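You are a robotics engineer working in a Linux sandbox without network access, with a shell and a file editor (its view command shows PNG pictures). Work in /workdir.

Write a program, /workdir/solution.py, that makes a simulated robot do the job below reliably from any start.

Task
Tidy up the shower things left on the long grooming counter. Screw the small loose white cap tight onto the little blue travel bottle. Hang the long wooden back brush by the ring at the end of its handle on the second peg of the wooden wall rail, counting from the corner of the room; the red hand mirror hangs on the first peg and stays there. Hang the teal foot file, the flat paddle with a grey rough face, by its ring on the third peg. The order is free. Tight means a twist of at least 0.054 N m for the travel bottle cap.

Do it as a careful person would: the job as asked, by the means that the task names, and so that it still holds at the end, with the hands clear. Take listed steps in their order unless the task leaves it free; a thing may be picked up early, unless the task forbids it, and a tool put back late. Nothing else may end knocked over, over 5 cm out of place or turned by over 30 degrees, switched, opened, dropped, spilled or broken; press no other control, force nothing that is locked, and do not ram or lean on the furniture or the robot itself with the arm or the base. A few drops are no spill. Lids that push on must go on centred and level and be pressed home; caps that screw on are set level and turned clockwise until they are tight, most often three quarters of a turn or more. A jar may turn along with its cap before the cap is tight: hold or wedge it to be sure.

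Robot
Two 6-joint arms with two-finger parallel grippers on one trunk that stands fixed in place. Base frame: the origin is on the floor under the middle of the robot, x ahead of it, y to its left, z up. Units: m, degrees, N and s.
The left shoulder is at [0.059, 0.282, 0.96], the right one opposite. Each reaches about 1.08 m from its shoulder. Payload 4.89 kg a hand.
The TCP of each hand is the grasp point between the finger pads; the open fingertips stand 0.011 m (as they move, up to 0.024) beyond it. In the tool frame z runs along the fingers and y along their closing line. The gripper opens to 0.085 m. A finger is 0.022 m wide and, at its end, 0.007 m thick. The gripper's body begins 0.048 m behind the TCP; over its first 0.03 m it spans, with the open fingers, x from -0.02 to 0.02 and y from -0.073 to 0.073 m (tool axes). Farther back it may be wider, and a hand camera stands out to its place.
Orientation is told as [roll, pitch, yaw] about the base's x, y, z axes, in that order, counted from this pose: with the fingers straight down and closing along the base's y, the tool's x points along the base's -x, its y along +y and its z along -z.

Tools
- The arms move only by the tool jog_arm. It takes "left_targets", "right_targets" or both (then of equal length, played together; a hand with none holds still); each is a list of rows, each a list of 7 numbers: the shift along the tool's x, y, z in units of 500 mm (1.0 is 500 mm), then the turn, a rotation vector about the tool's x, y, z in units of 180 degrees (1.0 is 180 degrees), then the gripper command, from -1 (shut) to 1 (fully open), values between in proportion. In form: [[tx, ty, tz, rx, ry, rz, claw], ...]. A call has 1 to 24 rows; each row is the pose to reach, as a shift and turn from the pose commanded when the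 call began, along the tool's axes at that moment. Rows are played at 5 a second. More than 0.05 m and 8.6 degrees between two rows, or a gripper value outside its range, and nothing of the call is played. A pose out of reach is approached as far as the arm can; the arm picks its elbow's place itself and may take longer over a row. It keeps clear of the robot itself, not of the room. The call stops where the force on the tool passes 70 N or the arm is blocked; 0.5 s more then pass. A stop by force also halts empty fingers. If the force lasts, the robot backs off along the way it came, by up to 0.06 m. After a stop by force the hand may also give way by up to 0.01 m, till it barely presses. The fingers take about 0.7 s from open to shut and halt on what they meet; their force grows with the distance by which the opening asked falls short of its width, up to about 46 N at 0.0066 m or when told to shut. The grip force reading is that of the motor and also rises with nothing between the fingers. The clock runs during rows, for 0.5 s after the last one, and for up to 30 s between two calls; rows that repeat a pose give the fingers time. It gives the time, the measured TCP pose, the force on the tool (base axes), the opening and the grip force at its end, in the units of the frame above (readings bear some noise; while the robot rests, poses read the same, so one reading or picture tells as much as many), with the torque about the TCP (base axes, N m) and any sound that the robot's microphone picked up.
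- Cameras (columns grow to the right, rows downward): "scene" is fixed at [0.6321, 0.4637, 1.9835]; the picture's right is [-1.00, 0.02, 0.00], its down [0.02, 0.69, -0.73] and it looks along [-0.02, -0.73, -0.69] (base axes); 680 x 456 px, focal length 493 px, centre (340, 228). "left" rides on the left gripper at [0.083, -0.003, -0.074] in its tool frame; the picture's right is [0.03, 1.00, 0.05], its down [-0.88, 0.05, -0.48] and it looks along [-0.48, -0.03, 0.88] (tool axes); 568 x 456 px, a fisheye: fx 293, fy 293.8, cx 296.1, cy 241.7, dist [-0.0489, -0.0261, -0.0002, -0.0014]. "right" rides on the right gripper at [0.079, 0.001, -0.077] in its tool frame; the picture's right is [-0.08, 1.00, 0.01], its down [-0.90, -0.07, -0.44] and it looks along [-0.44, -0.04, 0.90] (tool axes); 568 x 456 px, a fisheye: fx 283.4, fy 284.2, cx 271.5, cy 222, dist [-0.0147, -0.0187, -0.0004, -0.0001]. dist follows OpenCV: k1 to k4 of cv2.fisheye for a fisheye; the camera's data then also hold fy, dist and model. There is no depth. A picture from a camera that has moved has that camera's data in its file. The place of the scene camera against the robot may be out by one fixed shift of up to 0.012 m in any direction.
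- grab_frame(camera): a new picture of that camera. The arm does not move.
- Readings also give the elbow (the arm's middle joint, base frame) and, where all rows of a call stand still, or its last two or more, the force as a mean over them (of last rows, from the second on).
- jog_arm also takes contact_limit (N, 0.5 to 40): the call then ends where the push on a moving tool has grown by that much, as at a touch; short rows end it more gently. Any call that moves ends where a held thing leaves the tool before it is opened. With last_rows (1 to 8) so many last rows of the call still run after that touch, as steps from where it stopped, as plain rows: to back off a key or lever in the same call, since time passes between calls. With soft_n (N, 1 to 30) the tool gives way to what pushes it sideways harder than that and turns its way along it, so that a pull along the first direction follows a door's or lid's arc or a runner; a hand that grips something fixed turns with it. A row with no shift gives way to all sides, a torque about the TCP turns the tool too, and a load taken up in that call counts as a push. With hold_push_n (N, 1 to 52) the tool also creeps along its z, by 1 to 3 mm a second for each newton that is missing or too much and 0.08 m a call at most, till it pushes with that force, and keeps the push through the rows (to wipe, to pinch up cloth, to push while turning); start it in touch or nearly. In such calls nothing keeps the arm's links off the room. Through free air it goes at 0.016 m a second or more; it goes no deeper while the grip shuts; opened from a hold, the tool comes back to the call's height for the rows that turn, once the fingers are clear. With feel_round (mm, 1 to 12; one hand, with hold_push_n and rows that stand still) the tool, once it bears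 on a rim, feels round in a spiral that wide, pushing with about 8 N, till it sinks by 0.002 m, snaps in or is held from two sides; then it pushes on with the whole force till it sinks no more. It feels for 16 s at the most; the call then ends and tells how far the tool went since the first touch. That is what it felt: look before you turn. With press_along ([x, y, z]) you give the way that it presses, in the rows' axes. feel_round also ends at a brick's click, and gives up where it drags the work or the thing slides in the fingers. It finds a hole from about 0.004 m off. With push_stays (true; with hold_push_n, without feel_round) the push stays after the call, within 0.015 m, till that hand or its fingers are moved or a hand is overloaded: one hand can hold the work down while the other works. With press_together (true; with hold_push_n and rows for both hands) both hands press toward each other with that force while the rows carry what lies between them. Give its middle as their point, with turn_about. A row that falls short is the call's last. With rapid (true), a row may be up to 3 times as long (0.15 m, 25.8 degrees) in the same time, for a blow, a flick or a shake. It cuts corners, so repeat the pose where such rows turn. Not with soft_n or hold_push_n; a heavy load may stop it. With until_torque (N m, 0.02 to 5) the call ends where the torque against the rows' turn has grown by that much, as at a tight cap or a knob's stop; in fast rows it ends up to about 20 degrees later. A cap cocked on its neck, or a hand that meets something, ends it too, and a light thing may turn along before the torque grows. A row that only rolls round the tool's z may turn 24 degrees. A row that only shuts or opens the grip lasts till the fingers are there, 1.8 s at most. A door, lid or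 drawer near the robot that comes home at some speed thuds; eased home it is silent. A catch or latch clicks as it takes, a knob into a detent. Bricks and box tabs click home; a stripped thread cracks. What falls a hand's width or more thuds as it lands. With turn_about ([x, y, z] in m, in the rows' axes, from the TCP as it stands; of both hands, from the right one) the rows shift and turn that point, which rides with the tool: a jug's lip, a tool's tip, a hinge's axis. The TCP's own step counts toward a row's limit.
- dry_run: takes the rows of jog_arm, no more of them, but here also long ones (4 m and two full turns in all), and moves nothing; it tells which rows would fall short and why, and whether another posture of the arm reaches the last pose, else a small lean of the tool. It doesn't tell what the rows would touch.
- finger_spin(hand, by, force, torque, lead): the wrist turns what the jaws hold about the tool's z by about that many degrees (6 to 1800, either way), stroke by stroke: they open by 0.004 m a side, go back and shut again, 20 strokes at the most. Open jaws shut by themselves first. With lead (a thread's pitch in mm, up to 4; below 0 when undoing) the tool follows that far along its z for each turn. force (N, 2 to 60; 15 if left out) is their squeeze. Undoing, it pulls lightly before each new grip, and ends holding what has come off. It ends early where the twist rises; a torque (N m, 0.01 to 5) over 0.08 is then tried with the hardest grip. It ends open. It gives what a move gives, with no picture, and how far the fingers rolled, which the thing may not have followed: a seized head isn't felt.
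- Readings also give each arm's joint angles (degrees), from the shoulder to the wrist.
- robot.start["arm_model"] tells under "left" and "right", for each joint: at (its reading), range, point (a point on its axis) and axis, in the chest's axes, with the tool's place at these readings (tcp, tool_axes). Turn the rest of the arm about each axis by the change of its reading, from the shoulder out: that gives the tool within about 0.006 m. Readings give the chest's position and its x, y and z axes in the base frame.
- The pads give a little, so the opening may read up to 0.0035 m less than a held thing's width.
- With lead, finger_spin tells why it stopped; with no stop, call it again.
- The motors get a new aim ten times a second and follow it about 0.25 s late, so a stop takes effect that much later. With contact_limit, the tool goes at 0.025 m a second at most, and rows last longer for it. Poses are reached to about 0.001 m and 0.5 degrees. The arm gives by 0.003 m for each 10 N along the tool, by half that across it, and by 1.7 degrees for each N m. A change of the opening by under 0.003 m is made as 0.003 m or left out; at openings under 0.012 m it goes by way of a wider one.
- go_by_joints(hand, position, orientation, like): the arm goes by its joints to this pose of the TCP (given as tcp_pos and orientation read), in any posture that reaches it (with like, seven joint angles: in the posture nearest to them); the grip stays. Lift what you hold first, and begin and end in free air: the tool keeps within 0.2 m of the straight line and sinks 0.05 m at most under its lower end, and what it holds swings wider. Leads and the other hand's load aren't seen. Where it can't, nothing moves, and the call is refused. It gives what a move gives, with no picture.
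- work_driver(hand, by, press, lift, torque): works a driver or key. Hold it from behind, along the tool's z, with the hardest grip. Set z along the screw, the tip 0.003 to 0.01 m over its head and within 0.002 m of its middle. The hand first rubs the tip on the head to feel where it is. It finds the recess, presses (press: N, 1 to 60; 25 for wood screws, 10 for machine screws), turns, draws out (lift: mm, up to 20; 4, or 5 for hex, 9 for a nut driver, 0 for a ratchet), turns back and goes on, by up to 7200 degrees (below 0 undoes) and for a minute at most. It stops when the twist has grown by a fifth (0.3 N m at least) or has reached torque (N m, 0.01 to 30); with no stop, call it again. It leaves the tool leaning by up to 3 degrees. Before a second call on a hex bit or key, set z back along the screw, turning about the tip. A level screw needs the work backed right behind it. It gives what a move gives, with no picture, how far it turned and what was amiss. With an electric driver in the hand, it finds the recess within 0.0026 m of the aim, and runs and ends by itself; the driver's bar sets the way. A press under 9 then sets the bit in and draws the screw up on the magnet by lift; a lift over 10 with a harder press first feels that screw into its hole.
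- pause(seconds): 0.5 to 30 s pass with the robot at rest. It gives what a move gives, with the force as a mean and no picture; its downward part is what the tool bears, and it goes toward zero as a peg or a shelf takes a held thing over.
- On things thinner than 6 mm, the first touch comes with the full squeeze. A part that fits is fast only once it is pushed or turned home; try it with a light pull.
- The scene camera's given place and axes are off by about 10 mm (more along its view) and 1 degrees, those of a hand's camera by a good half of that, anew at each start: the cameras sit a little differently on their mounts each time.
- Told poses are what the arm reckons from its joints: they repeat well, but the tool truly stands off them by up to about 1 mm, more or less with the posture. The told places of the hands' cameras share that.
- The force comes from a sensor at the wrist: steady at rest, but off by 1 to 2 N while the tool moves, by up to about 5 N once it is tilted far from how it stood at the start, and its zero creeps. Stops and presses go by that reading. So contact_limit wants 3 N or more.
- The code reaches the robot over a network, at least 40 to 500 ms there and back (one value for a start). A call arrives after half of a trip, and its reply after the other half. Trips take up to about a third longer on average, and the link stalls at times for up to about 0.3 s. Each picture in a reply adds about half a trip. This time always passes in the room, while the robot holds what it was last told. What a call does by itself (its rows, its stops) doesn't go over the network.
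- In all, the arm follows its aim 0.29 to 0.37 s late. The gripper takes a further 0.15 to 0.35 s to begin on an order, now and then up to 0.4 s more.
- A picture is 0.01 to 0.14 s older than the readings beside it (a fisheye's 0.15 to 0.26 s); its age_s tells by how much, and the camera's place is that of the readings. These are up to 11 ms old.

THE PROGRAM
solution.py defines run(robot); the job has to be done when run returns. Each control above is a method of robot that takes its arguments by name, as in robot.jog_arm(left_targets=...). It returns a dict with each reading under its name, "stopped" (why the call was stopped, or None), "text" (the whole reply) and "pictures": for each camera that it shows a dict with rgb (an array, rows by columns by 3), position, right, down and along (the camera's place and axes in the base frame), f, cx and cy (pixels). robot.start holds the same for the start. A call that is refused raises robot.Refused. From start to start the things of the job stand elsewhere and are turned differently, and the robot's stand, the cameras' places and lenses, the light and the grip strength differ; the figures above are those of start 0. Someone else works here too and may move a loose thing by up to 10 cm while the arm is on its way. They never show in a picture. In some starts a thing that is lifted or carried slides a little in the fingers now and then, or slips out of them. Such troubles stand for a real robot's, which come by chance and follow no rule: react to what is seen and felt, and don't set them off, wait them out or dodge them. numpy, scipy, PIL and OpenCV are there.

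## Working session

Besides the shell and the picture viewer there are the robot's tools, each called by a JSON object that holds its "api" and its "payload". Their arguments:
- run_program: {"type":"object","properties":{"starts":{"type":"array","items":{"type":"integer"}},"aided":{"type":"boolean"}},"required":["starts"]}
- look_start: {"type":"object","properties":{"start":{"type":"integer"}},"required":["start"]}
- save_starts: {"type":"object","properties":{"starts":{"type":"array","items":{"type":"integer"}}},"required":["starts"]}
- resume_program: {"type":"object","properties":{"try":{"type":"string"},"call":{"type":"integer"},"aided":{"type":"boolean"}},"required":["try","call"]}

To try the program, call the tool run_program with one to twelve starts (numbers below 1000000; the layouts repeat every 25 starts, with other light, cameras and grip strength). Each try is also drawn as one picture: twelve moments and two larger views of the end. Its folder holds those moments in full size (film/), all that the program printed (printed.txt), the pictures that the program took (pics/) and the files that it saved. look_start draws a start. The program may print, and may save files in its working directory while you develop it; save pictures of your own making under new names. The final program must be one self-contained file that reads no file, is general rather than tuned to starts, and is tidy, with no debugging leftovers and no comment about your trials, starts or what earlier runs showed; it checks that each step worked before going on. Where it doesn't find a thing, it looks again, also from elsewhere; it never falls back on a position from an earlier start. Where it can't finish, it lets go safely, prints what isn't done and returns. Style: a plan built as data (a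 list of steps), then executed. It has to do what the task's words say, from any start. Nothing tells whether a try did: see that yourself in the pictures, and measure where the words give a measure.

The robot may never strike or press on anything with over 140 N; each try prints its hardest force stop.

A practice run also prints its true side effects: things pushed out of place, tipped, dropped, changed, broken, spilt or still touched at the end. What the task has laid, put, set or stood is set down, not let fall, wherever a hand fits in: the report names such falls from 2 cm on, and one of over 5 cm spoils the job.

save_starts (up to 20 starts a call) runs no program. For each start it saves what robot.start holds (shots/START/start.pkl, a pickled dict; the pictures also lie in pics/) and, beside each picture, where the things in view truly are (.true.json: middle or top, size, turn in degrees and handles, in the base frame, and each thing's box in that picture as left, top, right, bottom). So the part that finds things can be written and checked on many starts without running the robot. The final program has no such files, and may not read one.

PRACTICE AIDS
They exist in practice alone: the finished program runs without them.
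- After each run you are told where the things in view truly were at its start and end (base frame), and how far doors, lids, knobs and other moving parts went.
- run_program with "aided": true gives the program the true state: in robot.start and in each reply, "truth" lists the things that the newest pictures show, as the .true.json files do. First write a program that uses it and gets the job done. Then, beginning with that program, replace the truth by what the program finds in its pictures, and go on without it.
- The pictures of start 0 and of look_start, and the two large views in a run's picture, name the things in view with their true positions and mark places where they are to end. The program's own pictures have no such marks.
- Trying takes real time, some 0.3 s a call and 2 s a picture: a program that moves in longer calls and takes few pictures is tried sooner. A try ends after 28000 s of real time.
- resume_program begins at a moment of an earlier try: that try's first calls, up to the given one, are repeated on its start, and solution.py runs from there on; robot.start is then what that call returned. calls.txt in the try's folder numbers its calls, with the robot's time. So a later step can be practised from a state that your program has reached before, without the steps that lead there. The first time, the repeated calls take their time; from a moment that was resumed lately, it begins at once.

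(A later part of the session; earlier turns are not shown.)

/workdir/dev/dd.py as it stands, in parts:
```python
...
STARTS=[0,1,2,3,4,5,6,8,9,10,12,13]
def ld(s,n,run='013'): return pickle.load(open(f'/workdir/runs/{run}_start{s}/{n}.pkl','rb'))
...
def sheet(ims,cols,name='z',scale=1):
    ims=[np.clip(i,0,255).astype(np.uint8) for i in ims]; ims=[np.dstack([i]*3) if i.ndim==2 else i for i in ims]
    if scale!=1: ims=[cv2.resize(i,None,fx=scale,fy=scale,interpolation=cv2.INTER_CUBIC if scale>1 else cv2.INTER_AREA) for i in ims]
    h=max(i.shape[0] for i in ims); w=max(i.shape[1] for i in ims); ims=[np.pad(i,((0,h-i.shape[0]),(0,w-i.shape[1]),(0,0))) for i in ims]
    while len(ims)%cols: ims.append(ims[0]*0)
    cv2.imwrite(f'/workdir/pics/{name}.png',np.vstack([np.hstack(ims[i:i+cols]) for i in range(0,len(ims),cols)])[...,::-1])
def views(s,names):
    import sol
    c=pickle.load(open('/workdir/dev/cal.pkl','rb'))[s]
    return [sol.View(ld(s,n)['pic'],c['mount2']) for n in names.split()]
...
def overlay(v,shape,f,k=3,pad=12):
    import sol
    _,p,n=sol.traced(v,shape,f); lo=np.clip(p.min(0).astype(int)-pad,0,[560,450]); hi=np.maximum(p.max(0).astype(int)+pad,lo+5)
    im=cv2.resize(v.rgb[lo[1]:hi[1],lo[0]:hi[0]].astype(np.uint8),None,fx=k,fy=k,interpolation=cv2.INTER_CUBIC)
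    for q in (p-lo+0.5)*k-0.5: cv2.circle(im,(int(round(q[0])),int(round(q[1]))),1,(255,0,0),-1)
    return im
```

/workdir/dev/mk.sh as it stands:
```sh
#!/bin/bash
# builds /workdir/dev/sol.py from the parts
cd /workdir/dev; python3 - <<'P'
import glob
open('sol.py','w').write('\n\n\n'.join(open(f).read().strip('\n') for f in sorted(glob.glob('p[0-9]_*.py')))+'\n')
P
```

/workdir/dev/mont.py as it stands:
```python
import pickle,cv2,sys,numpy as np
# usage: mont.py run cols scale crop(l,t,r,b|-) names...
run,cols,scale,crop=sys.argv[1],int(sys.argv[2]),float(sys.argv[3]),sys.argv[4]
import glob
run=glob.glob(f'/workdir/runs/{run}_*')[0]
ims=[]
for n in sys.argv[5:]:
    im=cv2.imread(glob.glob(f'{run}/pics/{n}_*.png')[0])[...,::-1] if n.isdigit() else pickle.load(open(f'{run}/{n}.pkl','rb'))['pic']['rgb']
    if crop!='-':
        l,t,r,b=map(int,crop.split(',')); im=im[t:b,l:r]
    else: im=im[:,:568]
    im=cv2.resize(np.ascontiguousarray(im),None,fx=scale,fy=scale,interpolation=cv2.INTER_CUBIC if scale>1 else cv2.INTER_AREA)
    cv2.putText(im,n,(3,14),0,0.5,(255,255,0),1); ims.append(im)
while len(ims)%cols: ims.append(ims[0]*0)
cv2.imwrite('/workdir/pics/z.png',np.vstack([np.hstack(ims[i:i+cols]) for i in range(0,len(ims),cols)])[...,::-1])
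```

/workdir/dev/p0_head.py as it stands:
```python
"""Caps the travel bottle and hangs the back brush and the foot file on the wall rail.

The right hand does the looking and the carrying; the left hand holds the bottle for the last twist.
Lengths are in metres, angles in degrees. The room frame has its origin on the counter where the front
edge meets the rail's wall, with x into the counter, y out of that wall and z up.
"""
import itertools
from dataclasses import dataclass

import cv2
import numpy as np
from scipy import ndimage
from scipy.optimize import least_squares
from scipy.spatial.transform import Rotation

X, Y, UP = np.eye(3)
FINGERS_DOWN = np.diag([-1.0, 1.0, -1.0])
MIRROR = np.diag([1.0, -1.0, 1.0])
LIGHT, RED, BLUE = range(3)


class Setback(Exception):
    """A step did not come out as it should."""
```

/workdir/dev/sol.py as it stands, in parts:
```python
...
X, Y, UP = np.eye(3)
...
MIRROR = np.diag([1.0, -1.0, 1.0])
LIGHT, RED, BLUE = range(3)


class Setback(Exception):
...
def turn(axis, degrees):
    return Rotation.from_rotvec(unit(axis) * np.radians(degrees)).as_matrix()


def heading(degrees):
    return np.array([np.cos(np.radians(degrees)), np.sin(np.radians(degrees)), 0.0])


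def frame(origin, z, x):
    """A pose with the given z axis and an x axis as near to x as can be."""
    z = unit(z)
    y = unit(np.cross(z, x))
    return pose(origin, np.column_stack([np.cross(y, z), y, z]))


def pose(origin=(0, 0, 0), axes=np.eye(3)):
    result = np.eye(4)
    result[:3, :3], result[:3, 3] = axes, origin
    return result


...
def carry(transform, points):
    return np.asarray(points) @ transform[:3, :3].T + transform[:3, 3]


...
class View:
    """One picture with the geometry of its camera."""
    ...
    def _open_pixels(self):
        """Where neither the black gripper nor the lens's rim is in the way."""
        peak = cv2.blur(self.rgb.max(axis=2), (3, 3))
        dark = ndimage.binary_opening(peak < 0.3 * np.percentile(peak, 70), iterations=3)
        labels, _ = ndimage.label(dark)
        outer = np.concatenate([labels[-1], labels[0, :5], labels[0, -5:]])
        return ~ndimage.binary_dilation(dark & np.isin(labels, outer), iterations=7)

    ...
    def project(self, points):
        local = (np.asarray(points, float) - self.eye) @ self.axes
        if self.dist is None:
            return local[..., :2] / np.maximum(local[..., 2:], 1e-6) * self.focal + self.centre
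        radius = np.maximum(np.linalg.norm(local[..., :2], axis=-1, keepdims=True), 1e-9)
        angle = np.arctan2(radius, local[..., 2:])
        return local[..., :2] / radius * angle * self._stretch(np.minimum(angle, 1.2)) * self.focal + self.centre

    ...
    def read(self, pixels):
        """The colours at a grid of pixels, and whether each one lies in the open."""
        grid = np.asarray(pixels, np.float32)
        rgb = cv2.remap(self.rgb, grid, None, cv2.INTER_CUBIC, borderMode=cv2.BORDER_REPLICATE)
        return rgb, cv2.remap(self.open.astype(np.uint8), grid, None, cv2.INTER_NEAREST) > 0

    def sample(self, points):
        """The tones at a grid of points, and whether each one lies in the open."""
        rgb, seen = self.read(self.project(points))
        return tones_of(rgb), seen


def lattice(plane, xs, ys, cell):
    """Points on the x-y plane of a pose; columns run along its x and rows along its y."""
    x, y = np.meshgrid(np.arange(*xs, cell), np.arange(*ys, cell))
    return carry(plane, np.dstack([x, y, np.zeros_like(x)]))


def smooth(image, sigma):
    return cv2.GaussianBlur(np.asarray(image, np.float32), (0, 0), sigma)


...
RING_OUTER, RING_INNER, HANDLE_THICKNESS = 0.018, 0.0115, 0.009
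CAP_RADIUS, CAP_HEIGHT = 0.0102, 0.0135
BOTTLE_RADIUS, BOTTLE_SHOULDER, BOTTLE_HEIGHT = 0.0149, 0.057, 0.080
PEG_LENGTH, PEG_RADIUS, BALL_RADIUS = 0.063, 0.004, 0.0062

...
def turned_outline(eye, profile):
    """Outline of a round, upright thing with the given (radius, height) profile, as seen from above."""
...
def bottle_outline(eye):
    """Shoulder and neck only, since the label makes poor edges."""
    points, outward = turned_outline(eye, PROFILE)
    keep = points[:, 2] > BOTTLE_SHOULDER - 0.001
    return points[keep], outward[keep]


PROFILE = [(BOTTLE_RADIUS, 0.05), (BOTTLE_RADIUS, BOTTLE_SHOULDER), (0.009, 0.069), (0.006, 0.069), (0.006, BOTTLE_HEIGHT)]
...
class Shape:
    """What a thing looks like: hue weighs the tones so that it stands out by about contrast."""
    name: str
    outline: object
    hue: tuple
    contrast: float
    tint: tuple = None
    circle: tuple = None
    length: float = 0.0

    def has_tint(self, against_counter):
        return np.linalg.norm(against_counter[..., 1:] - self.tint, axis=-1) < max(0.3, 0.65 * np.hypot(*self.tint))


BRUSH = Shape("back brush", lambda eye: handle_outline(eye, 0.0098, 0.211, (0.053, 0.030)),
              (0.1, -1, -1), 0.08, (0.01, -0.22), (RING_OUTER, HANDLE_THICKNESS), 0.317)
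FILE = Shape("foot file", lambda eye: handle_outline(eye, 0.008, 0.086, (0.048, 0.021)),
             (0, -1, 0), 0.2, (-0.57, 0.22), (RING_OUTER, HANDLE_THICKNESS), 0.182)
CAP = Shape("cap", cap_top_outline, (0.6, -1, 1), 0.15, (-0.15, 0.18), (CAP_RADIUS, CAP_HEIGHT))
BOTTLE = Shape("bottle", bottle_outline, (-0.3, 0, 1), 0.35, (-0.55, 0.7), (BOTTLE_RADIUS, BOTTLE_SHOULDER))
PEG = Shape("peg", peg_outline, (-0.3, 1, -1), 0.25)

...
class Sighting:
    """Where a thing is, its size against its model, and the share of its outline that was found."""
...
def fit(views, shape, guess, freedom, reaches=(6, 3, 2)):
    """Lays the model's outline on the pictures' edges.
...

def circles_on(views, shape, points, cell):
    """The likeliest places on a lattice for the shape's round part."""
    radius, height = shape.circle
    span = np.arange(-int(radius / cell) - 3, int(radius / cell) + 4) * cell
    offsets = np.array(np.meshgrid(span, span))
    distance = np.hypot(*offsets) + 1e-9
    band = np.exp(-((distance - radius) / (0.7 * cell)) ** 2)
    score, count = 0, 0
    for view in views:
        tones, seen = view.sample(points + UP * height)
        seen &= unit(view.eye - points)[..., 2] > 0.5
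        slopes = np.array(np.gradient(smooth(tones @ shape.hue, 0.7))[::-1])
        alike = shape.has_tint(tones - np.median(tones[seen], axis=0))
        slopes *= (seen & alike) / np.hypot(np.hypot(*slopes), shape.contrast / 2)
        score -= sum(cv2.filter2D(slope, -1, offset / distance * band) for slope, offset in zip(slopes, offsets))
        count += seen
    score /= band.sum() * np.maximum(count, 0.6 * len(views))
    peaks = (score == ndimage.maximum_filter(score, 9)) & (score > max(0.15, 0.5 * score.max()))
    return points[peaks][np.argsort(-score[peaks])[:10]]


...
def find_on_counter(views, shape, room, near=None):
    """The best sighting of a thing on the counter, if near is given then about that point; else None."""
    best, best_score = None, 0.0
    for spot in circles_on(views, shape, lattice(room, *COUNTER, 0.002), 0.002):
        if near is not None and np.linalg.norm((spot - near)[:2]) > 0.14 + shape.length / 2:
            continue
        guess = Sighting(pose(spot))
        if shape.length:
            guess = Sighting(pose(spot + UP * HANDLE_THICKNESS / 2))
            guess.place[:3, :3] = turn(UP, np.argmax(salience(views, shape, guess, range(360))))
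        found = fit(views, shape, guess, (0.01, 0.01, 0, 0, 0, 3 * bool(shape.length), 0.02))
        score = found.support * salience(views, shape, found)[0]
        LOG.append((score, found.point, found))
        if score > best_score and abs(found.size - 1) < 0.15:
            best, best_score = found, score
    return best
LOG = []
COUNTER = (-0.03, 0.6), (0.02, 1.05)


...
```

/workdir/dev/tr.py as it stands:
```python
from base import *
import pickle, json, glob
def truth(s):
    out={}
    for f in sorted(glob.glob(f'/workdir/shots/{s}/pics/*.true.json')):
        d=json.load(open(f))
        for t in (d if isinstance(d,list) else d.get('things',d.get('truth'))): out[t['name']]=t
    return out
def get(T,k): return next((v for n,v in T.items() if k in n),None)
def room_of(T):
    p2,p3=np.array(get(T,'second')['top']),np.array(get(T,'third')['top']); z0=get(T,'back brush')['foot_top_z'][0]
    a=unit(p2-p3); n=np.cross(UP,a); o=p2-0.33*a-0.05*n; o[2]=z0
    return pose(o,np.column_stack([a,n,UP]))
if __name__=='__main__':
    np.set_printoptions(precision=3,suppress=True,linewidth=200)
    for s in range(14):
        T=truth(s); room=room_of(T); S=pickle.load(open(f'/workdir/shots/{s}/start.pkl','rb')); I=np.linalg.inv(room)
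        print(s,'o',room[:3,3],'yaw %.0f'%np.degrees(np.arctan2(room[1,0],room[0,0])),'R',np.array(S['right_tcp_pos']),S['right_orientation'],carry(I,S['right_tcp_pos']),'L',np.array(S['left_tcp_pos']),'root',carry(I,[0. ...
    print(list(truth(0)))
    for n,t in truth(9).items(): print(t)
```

```bash
cd /workdir/dev
ls ../runs/012_start1; python3 mont.py 012 4 0.75 - bh1 bg bl bt bp0 bp1 bp3 bp4 fh1 fp0 fp1 fp4; cut -c1-200 ../runs/012_start1/printed.txt | tail -42
```

```text
A1.pkl
B1.pkl
B2.pkl
B3.pkl
S1.pkl
bg.pkl
bh0.pkl
bh1.pkl
bl.pkl
bp0.pkl
bp1.pkl
bp2.pkl
bp3.pkl
bp4.pkl
bs.pkl
bt.pkl
calls.txt
fg.pkl
fh0.pkl
fh1.pkl
film
film.png
fl.pkl
fp0.pkl
fp1.pkl
fp2.pkl
fp3.pkl
fp4.pkl
fs.pkl
ft.pkl
pics
printed.txt
solution.py
start.pkl
skip B4
down t 31.8 [0.8072, -0.1901, 0.8919] [0.0, -0.4, -90.3] F [0.6, 0.2, 0.8] M [-0.03, 0.09, 0.01] w 0.0406 0.0 stop None []
grip t 33.4 [0.8072, -0.1901, 0.8924] [0.0, -0.5, -90.3] F [0.3, 0.1, 2.2] M [-0.02, 0.15, 0.04] w 0.0199 72.0 stop None []
lift t 35.6 [0.7868, -0.1906, 0.9929] [0.0, -0.3, -90.3] F [0.4, 0.1, -0.6] M [0.09, 0.05, -0.01] w 0.0199 71.8 stop None []
     back brush [0.787, -0.261, 0.98] yaw -90.0 tilt 0 [0.967, 0.993] {'handles': [[0.787, -0.232, 0.972]]}
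     back brush [0.734, -0.103, 1.015] yaw 89.0 tilt 1 [1.0, 1.03] {'handles': [[0.733, -0.132, 1.007]]}
thread (30, 15, 0) release (30, 10, 0)
front t 48.6 [0.917, -0.4392, 1.2879] [-1.1, 74.7, 118.3] F [1.0, -0.1, 1.1] M [0.22, 0.21, -0.18] w 0.0199 72.3 stop None []
     back brush [0.914, -0.435, 1.218] yaw 118.0 tilt 75 [1.052, 1.384] {'handles': [[0.921, -0.448, 1.244]]}
threaded t 52.7 [0.9145, -0.5087, 1.2758] [-1.2, 74.7, 117.7] F [0.7, 0.1, 2.0] M [0.31, 0.25, -0.15] w 0.0199 71.6 stop None []
upright t 54.1 [0.9176, -0.5151, 1.2705] [-1.4, 79.1, 117.5] F [1.2, 0.0, 1.5] M [0.25, 0.23, -0.2] w 0.0199 71.8 stop None []
lowered t 55.6 [0.9169, -0.5149, 1.2673] [-1.7, 79.3, 117.2] F [0.6, -0.2, 2.2] M [0.22, 0.15, -0.2] w 0.0199 71.5 stop stopped in row 4 (right hand): the force on the tool changed by as much as was a
   by [-0.00061876 -0.00036843 -0.00538705]
     back brush [0.917, -0.516, 1.197] yaw 117.0 tilt 80 [1.029, 1.365] {'handles': [[0.923, -0.527, 1.224]]}
away t 59.4 [0.8747, -0.4379, 1.2842] [-1.6, 79.3, 117.3] F [1.3, -0.1, 2.1] M [0.26, 0.2, -0.22] w 0.0355 0.1 stop None []

     back brush [0.924, -0.541, 1.192] yaw -165.0 tilt 91 [1.022, 1.361] {'handles': [[0.925, -0.548, 1.221]]}
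down t 74.5 [0.7037, -0.2815, 0.8917] [0.1, 0.2, -78.2] F [0.4, 0.3, 0.3] M [-0.04, 0.06, 0.0] w 0.0398 0.1 stop None []
grip t 76.0 [0.7036, -0.2815, 0.8922] [0.1, 0.2, -78.2] F [0.7, 0.4, 0.7] M [-0.08, 0.09, 0.0] w 0.0172 71.8 stop None []
lift t 78.2 [0.6834, -0.2806, 0.9926] [0.1, 0.2, -78.2] F [0.5, -0.1, 0.4] M [0.01, 0.08, 0.0] w 0.0172 72.2 stop None []
     pumice foot file [0.689, -0.304, 0.973] yaw -79.0 tilt 0 [0.968, 0.978] {'handles': [[0.684, -0.28, 0.973]]}
     pumice foot file [0.732, -0.149, 1.009] yaw 88.0 tilt 0 [1.004, 1.014] {'handles': [[0.731, -0.174, 1.01]]}
thread (33, 10, 0) release (30, 10, 0)
front t 91.6 [0.8094, -0.4467, 1.3041] [1.1, 80.2, 122.9] F [1.0, -0.1, 2.1] M [0.28, 0.24, -0.18] w 0.0168 71.5 stop None []
     pumice foot file [0.817, -0.461, 1.279] yaw 122.0 tilt 80 [1.178, 1.379] {'handles': [[0.819, -0.464, 1.303]]}
threaded t 94.9 [0.8085, -0.4916, 1.2955] [2.0, 80.2, 123.9] F [2.0, -0.6, 0.8] M [0.23, 0.25, -0.08] w 0.0168 71.7 stop stopped in row 12 (right hand): the force on the tool changed by as much as was
upright t 96.3 [0.8095, -0.4919, 1.2956] [1.3, 80.1, 122.5] F [2.3, -0.8, 1.3] M [0.36, 0.34, -0.09] w 0.0168 72.0 stop stopped in row 3 (right hand): the force on the tool changed by as much as was a
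lowered t 97.4 [0.8092, -0.4924, 1.2952] [2.3, 79.9, 123.4] F [3.2, -0.4, 0.0] M [0.32, 0.4, -0.06] w 0.0168 71.5 stop stopped in row 2 (right hand): the force on the tool changed by as much as was as
   by [0.00163596 0.02434504 0.00278333]
     pumice foot file [0.817, -0.506, 1.27] yaw 123.0 tilt 80 [1.17, 1.37] {'handles': [[0.819, -0.51, 1.294]]}
away t 100.9 [0.7632, -0.4162, 1.3117] [-1.4, 80.1, 119.3] F [1.3, -0.4, 2.7] M [0.32, 0.25, -0.19] w 0.0363 0.0 stop None []

     pumice foot file [0.817, -0.527, 1.26] yaw -145.0 tilt 92 [1.157, 1.363] {'handles': [[0.819, -0.525, 1.284]]}
```

View /workdir/pics/z.png

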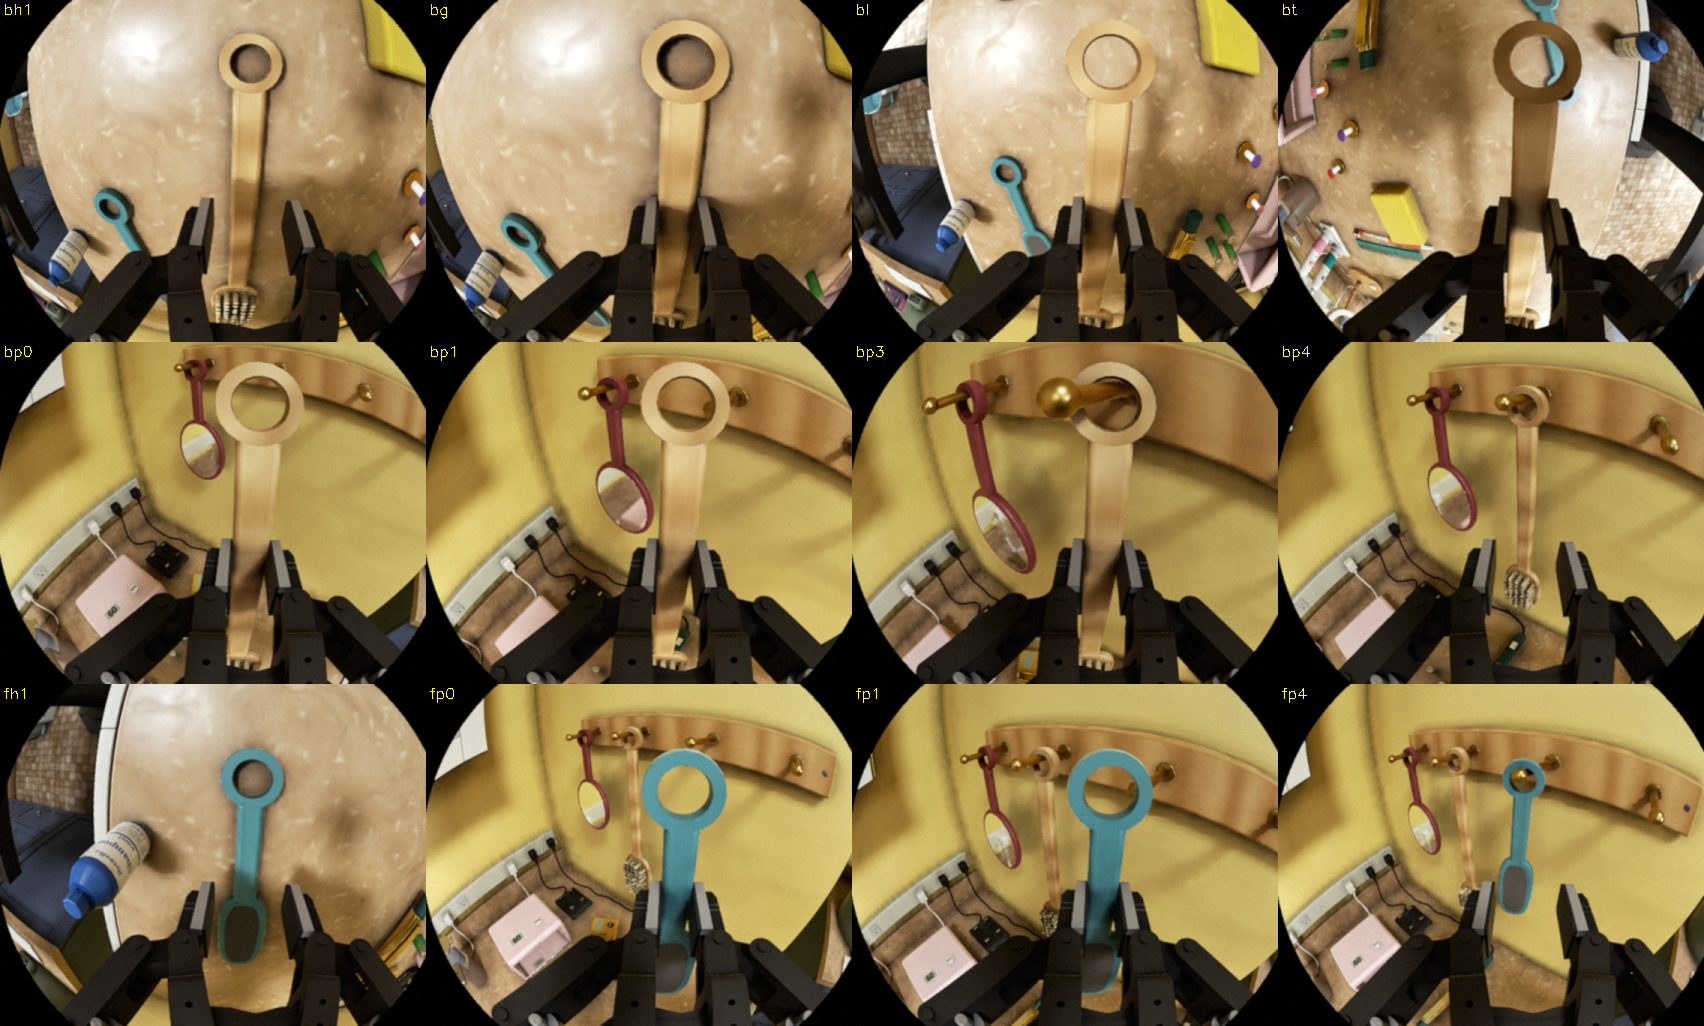

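```bash
cd /workdir/dev; python3 - <<'E'
import re
s=open('p4_shapes.py').read()
s=s.replace('''CAP_RADIUS, CAP_HEIGHT = 0.0102, 0.0135
BOTTLE_RADIUS, BOTTLE_SHOULDER, BOTTLE_HEIGHT = 0.0149, 0.057, 0.080
''','''CAP_RADIUS, CAP_HEIGHT = 0.0104, 0.013
BOTTLE_RADIUS, BOTTLE_SHOULDER, BOTTLE_HEIGHT = 0.015, 0.059, 0.081
''')
s=s.replace('''    points, outward = turned_outline(eye, PROFILE)
''','''    points, outward = turned_outline(eye, [(BOTTLE_RADIUS, 0.05), (BOTTLE_RADIUS, BOTTLE_SHOULDER), (0.009, 0.071),
                                           (0.0062, 0.071), (0.0062, BOTTLE_HEIGHT)])
''')
s=re.sub(r'PROFILE = .*\n\n\n','',s)
s=s.replace('''    tint: tuple = None
    circle: tuple = None
    length: float = 0.0
''','''    tint: tuple = None
    circle: tuple = None
    least_score: float = 0.0
    length: float = 0.0
''')
s=s.replace("HANDLE_THICKNESS), 0.317)","HANDLE_THICKNESS), 0.27, 0.317)").replace("HANDLE_THICKNESS), 0.182)","HANDLE_THICKNESS), 0.48, 0.182)")
s=s.replace("(CAP_RADIUS, CAP_HEIGHT))\nBOTTLE","(CAP_RADIUS, CAP_HEIGHT), 0.6)\nBOTTLE").replace("(BOTTLE_RADIUS, BOTTLE_SHOULDER))\nPEG","(BOTTLE_RADIUS, BOTTLE_SHOULDER), 0.3)\nPEG")
s=s.replace('''PEG = Shape("peg"''','''HELD_CAP = Shape("cap", cap_outline, (1, -1, 1), 0.15)
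PEG = Shape("peg"''')
s=s.replace("best, best_score = None, 0.0","best, best_score = None, shape.least_score")
s=s.replace("        LOG.append((score, found.point, found))\n","").replace("LOG = []\nCOUNTER = (-0.03, 0.6), (0.02, 1.05)\n","")
s=s.replace('''def circles_on(''','''def best_fit(views, shape, guesses, freedom):
    """The best of the fits that begin at the guesses; a very good one ends the search."""
    best = Sighting(guesses[0].place)
    for guess in guesses:
        best = max(best, fit(views, shape, guess, freedom, (8, 4, 2, 2)), key=lambda found: found.support)
        if best.support > 0.85:
            break
    return best


def off_counter(shape):
    """A flat thing's shape for use before any background: its outer edges, of whatever colours."""
    def outline(eye):
        points, outward = shape.outline(eye)
        outer = (np.hypot(points[:, 0], points[:, 1]) > RING_INNER + 0.001) & (points[:, 0] > -0.08)
        return points[outer], outward[outer]

    return Shape(shape.name, outline, None, 0.06)


def circles_on(''')
open('p4_shapes.py','w').write(s)
s=open('p0_head.py').read()
s=s.replace("LIGHT, RED, BLUE = range(3)\n","LIGHT, RED, BLUE = range(3)\nCOUNTER = (-0.03, 0.6), (0.02, 1.05)\n")
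open('p0_head.py','w').write(s)
s=open('p2_view.py').read()
s=s.replace("        return ~ndimage.binary_dilation(dark & np.isin(labels, outer), iterations=7)","        hidden = ndimage.binary_dilation(dark & np.isin(labels, outer), iterations=12)\n        return ~ndimage.binary_erosion(hidden, iterations=5, border_value=1)")
open('p2_view.py','w').write(s)
E
./mk.sh; cat > t16.py <<'E'
from dd import *
from sol import *
import time
mount=pickle.load(open('cal.pkl','rb'))[1]['mount2']
ims=[]
for k,shape,far in (('b',BRUSH,0.08),('f',FILE,0.06)):
    for n in ('g','l','t','p0','p1'):
        d=ld(1,k+n,'012'); v=View(d['pic'],mount); T=d['tool']
        held=frame((far,0,0.02),-UP,X)
        for dx,pitch in ((0,0),(0.003,4)):
            t=time.time(); f=best_fit([v],off_counter(shape),[Sighting(T@pose((dx,0,0),turn(Y,pitch))@held)],(0.01,0.003,0.005,1,3,2,0))
            h=np.linalg.inv(T)@f.place
            print(k+n,h[:3,3]*1000,Rotation.from_matrix(held[:3,:3].T@h[:3,:3]).as_rotvec(degrees=True),'%.2f %.2fs'%(f.support,time.time()-t))
        ims.append(overlay(v,off_counter(shape),f,1))
    d=ld(1,k+'p4','012'); v=View(d['pic'],mount); room=ld(1,'start','012')['room']
    for a in (0.33,0.2205,0.11):
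        gs=[Sighting(room@frame((a,n,0.481-0.0075),heading(90+yaw),UP)) for n in (0.05,0.065,0.035) for yaw in (0,25,-25)]
        t=time.time(); f=best_fit([v],off_counter(shape),gs,(0.001,0.002,0.01,15,3,3,0)); print(k,'hang',a,carry(np.linalg.inv(room),f.point)*1000,'%.2f %.2fs'%(f.support,time.time()-t)); ims.append(overlay(v,off_counter(shape),f,2))
sheet(ims,8)
E
python3 t16.py
```

```text
bg [80.   0.1 18.7] [-0.2 -2.1 -0.1] 0.94 0.02s
bg [80.   0.1 18.7] [-0.4 -2.8  0. ] 1.00 0.02s
bl [79.7 -0.3 18. ] [-0.2 -3.7  0.5] 0.95 0.02s
bl [79.7 -0.3 17.9] [-0.1 -4.4  0.6] 0.95 0.02s
bt [79.9  0.3 18.9] [-0.1 -3.3  0.1] 0.96 0.02s
bt [83.4  0.1 15.8] [ 0.1 -7.2  0.4] 0.46 0.03s
bp0 [79.6 -0.  18.2] [-0.2 -3.  -0. ] 0.96 0.05s
bp0 [85.9  0.4 16.4] [-0.2 -6.5 -0.4] 0.49 0.03s
bp1 [80.   0.3 18.6] [-0.2 -2.2 -0.1] 0.94 0.04s
bp1 [82.7 -0.3 14.3] [ 0.3 -7.3  0.6] 0.57 0.03s
b hang 0.33 [330.4  46.8 472.5] 0.96 0.03s
b hang 0.2205 [220.3  64.7 472. ] 0.49 0.24s
b hang 0.11 [110.   50.  473.5] 0.00 0.07s
fg [59.6  0.6 18.3] [-0.3 -1.1 -0.9] 1.00 0.02s
fg [59.6  0.7 18.4] [ 0.1 -1.9 -0.8] 1.00 0.02s
fl [59.5  0.8 18.7] [-0.7 -0.2 -0.8] 0.98 0.02s
fl [59.4  0.8 18.6] [-0.2 -1.5 -0.7] 1.00 0.03s
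ft [59.9  0.6 18.8] [-0.3 -1.2 -0.5] 0.96 0.02s
ft [59.9  0.5 18.7] [ 0.2 -2.5 -0.3] 0.93 0.02s
fp0 [60.3  0.4 17.9] [ 0.5  0.3 -0.9] 0.90 0.02s
fp0 [63.8  0.1 13.8] [-0.4 -2.5 -0.9] 0.55 0.03s
fp1 [60.4  0.6 17.7] [ 0.2 -0.9 -1.1] 0.86 0.02s
fp1 [60.4  0.7 17.7] [-0.  -2.  -0.8] 0.85 0.03s
f hang 0.33 [330.2  47.3 472.5] 0.89 0.02s
f hang 0.2205 [220.1  75.  474.5] 0.69 0.21s
f hang 0.11 [111.3  35.9 472.4] 0.30 0.21s
```

View /workdir/pics/z.png

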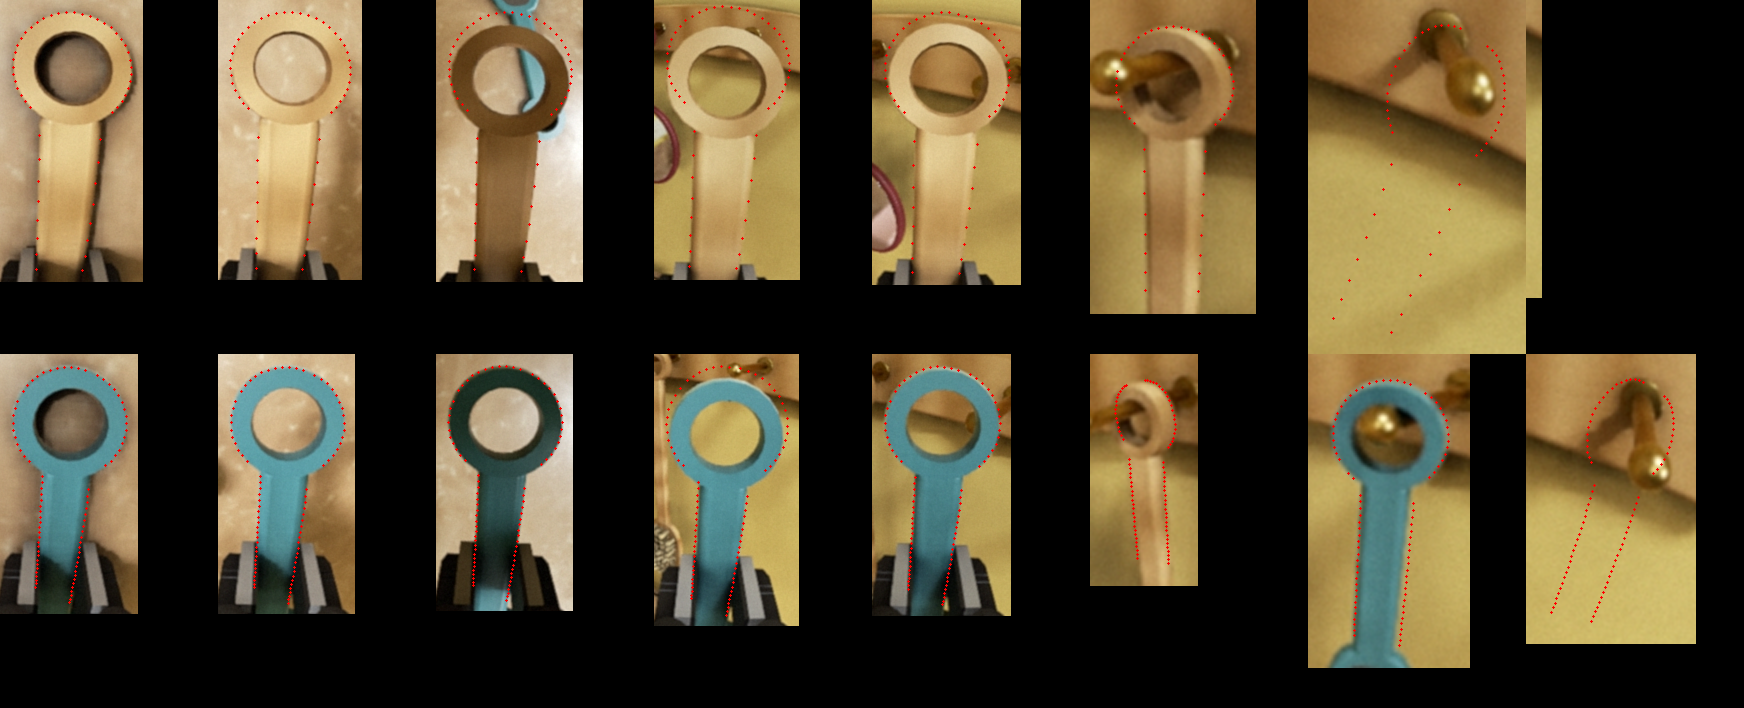

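```bash
cd /workdir/dev; cat >> p3_room.py <<'E'


def bare_spots(views, room):
    """Points on the counter's front part, each with its distance from the edge and from all that lies there."""
    cell = 0.004
    points = lattice(room, (0.0, 0.42), (0.1, 0.9), cell)
    odd, count = 0, 0
    for view in views:
        tones, seen = view.sample(points)
        tones[~seen] = np.median(tones[seen], axis=0)
        usual = cv2.resize(ndimage.median_filter(tones[::4, ::4], (11, 11, 1)), seen.shape[::-1])
        odd += seen & (np.linalg.norm(smooth(tones - usual, 1) * (0.25, 1, 1), axis=2) > 0.08)
        count += seen
    return points, ndimage.distance_transform_edt(np.pad(2 * odd < count, 1))[1:-1, 1:-1] * cell
E
./mk.sh; cat > t15.py <<'E'
from dd import *
import sol
ims=[]
for s in STARTS:
    room=ld(s,'start')['room']; vs=views(s,'B1 B2 B3 B4')
    pts,d=sol.bare_spots(vs,room)
    acc=[]
    for v in vs:
        rgb,seen=v.read(v.project(pts)); rgb[~seen]=np.nan; acc.append(rgb)
    im=np.nan_to_num(np.nanmedian(acc,axis=0)).astype(np.uint8).copy()
    im[d==0,0]=255; im[d>0.035,1]=220
    ims.append(im)
sheet(ims,6,scale=2)
E
python3 t15.py 2>/dev/null
```

```text
(no output)
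```

View /workdir/pics/z.png

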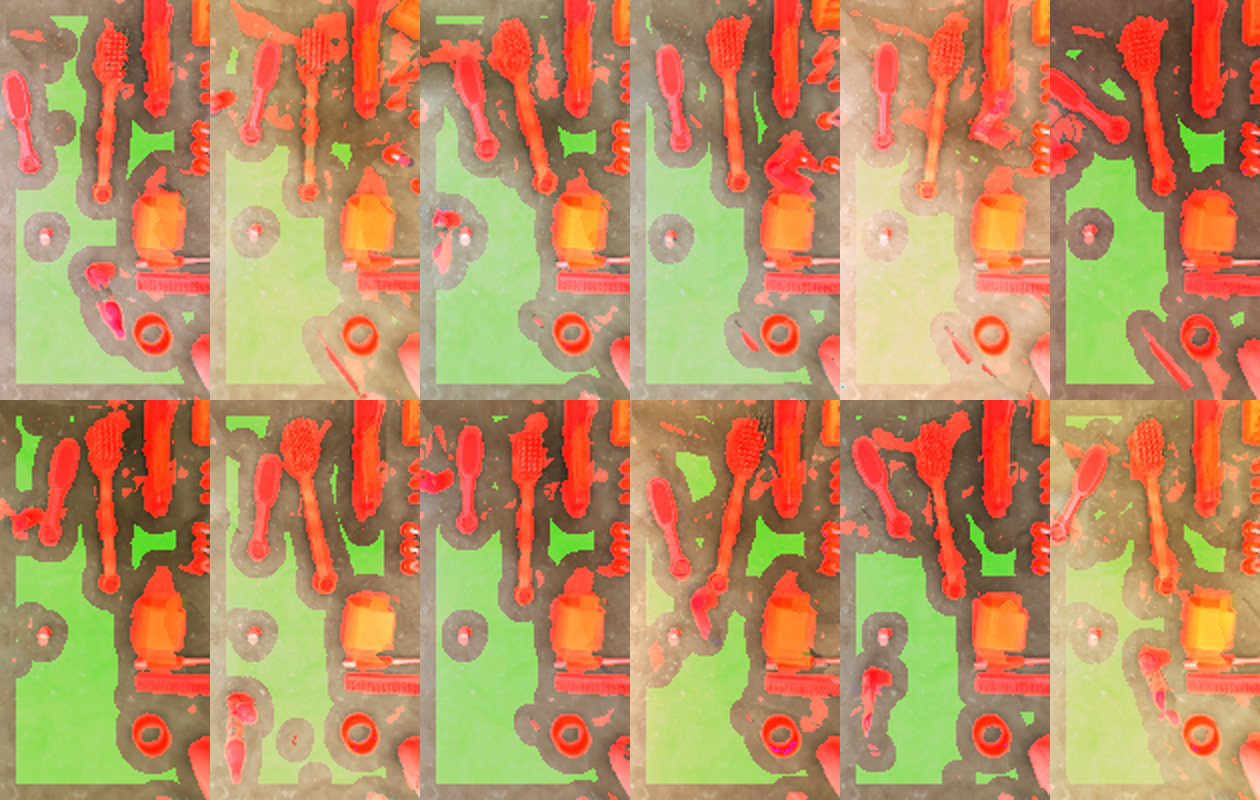

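```bash
cd /workdir; grep -n "feel" runs/008_start0/printed.txt | cut -c1-330; cd dev; python3 tr.py | head -14 | cut -c1-150; df -h /workdir | tail -1; nproc
```

```text
24:  feel [0.8605, -0.0846, 0.957] 0.8 F [0.0, 0.1, 6.3] Mz -0.01 | b [0.862, -0.084] 71.0 0 cap [0.862, -0.085, 0.938] rel 288.0 the right tool went since the first touch: [0.0, 0.0006, -0.0006]
27:  feel [0.8602, -0.0822, 0.9566] -0.7 F [0.5, 1.2, 3.6] Mz -0.02 | b [0.862, -0.082] 110.0 0 cap [0.861, -0.082, 0.938] rel 248.0 the right tool went since the first touch: [0.0003, -0.0002, -0.0004]
0 o [ 0.629 -0.708  0.858] yaw -4 R [ 0.295 -0.372  1.411] [0.0, 0.1, -0.1] [-0.358  0.31   0.553] L [0.513 0.282 1.23 ] root [-0.589  0.245  0.102] L
1 o [ 0.603 -0.588  0.868] yaw -1 R [ 0.315 -0.353  1.422] [0.1, 0.0, 0.1] [-0.292  0.23   0.554] L [0.388 0.015 1.422] root [-0.546  0.158  0.092] Lr
2 o [ 0.034 -0.82   0.867] yaw -39 R [ 0.271 -0.389  1.421] [0.0, 0.0, 0.0] [-0.091  0.483  0.554] L [0.513 0.282 1.23 ] root [-0.234  0.325  0.093] L
3 o [ 0.652 -0.552  0.865] yaw 4 R [ 0.308 -0.236  1.419] [0.0, 0.0, 0.0] [-0.323  0.337  0.554] L [0.388 0.016 1.419] root [-0.582  0.169  0.095] Lro
4 o [ 0.566 -0.616  0.857] yaw 0 R [ 0.297 -0.37   1.446] [0.0, 0.0, 0.0] [-0.269  0.246  0.589] L [0.387 0.02  1.412] root [-0.506  0.196  0.103] Lro
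5 o [ 0.696 -0.593  0.86 ] yaw 2 R [ 0.296 -0.251  1.459] [0.0, -0.1, 0.1] [-0.387  0.357  0.599] L [0.387 0.026 1.414] root [-0.629  0.196  0.1  ] Lr
6 o [ 0.525 -0.644  0.851] yaw -6 R [ 0.315 -0.354  1.429] [-0.1, -0.1, 0.0] [-0.237  0.267  0.578] L [ 0.388 -0.001  1.405] root [-0.485  0.176  0.10
7 o [ 0.548 -0.655  0.853] yaw -1 R [ 0.327 -0.344  1.407] [-0.1, -0.1, 0.0] [-0.227  0.307  0.554] L [ 0.388 -0.003  1.406] root [-0.492  0.226  0.10
8 o [ 0.688 -0.489  0.861] yaw 7 R [ 0.334 -0.198  1.415] [0.0, 0.0, -0.1] [-0.317  0.331  0.554] L [0.384 0.059 1.415] root [-0.616  0.143  0.099] Lr
9 o [ 0.539 -0.608  0.862] yaw -1 R [ 0.322 -0.348  1.416] [0.0, -0.1, 0.0] [-0.222  0.256  0.554] L [0.512 0.282 1.23 ] root [-0.482  0.179  0.098] L
10 o [ 0.492 -0.693  0.864] yaw -6 R [ 0.277 -0.384  1.418] [0.0, 0.0, 0.0] [-0.247  0.283  0.554] L [0.513 0.282 1.229] root [-0.459  0.224  0.096] L
11 o [ 0.507 -0.612  0.866] yaw -7 R [ 0.284 -0.379  1.446] [0.0, -0.1, 0.0] [-0.249  0.205  0.58 ] L [0.513 0.282 1.23 ] root [-0.467  0.138  0.094] 
12 o [ 0.72  -0.574  0.852] yaw 5 R [ 0.316 -0.225  1.406] [0.0, 0.0, 0.1] [-0.37   0.384  0.554] L [0.383 0.064 1.406] root [-0.643  0.213  0.108] Lr
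13 o [ 0.688 -0.709  0.856] yaw 3 R [ 0.29  -0.375  1.41 ] [-0.1, 0.0, 0.1] [-0.382  0.352  0.554] L [ 0.388 -0.007  1.41 ] root [-0.614  0.317  0.104
/dev/vda        252G  2.0G   80G   3% /
2
```

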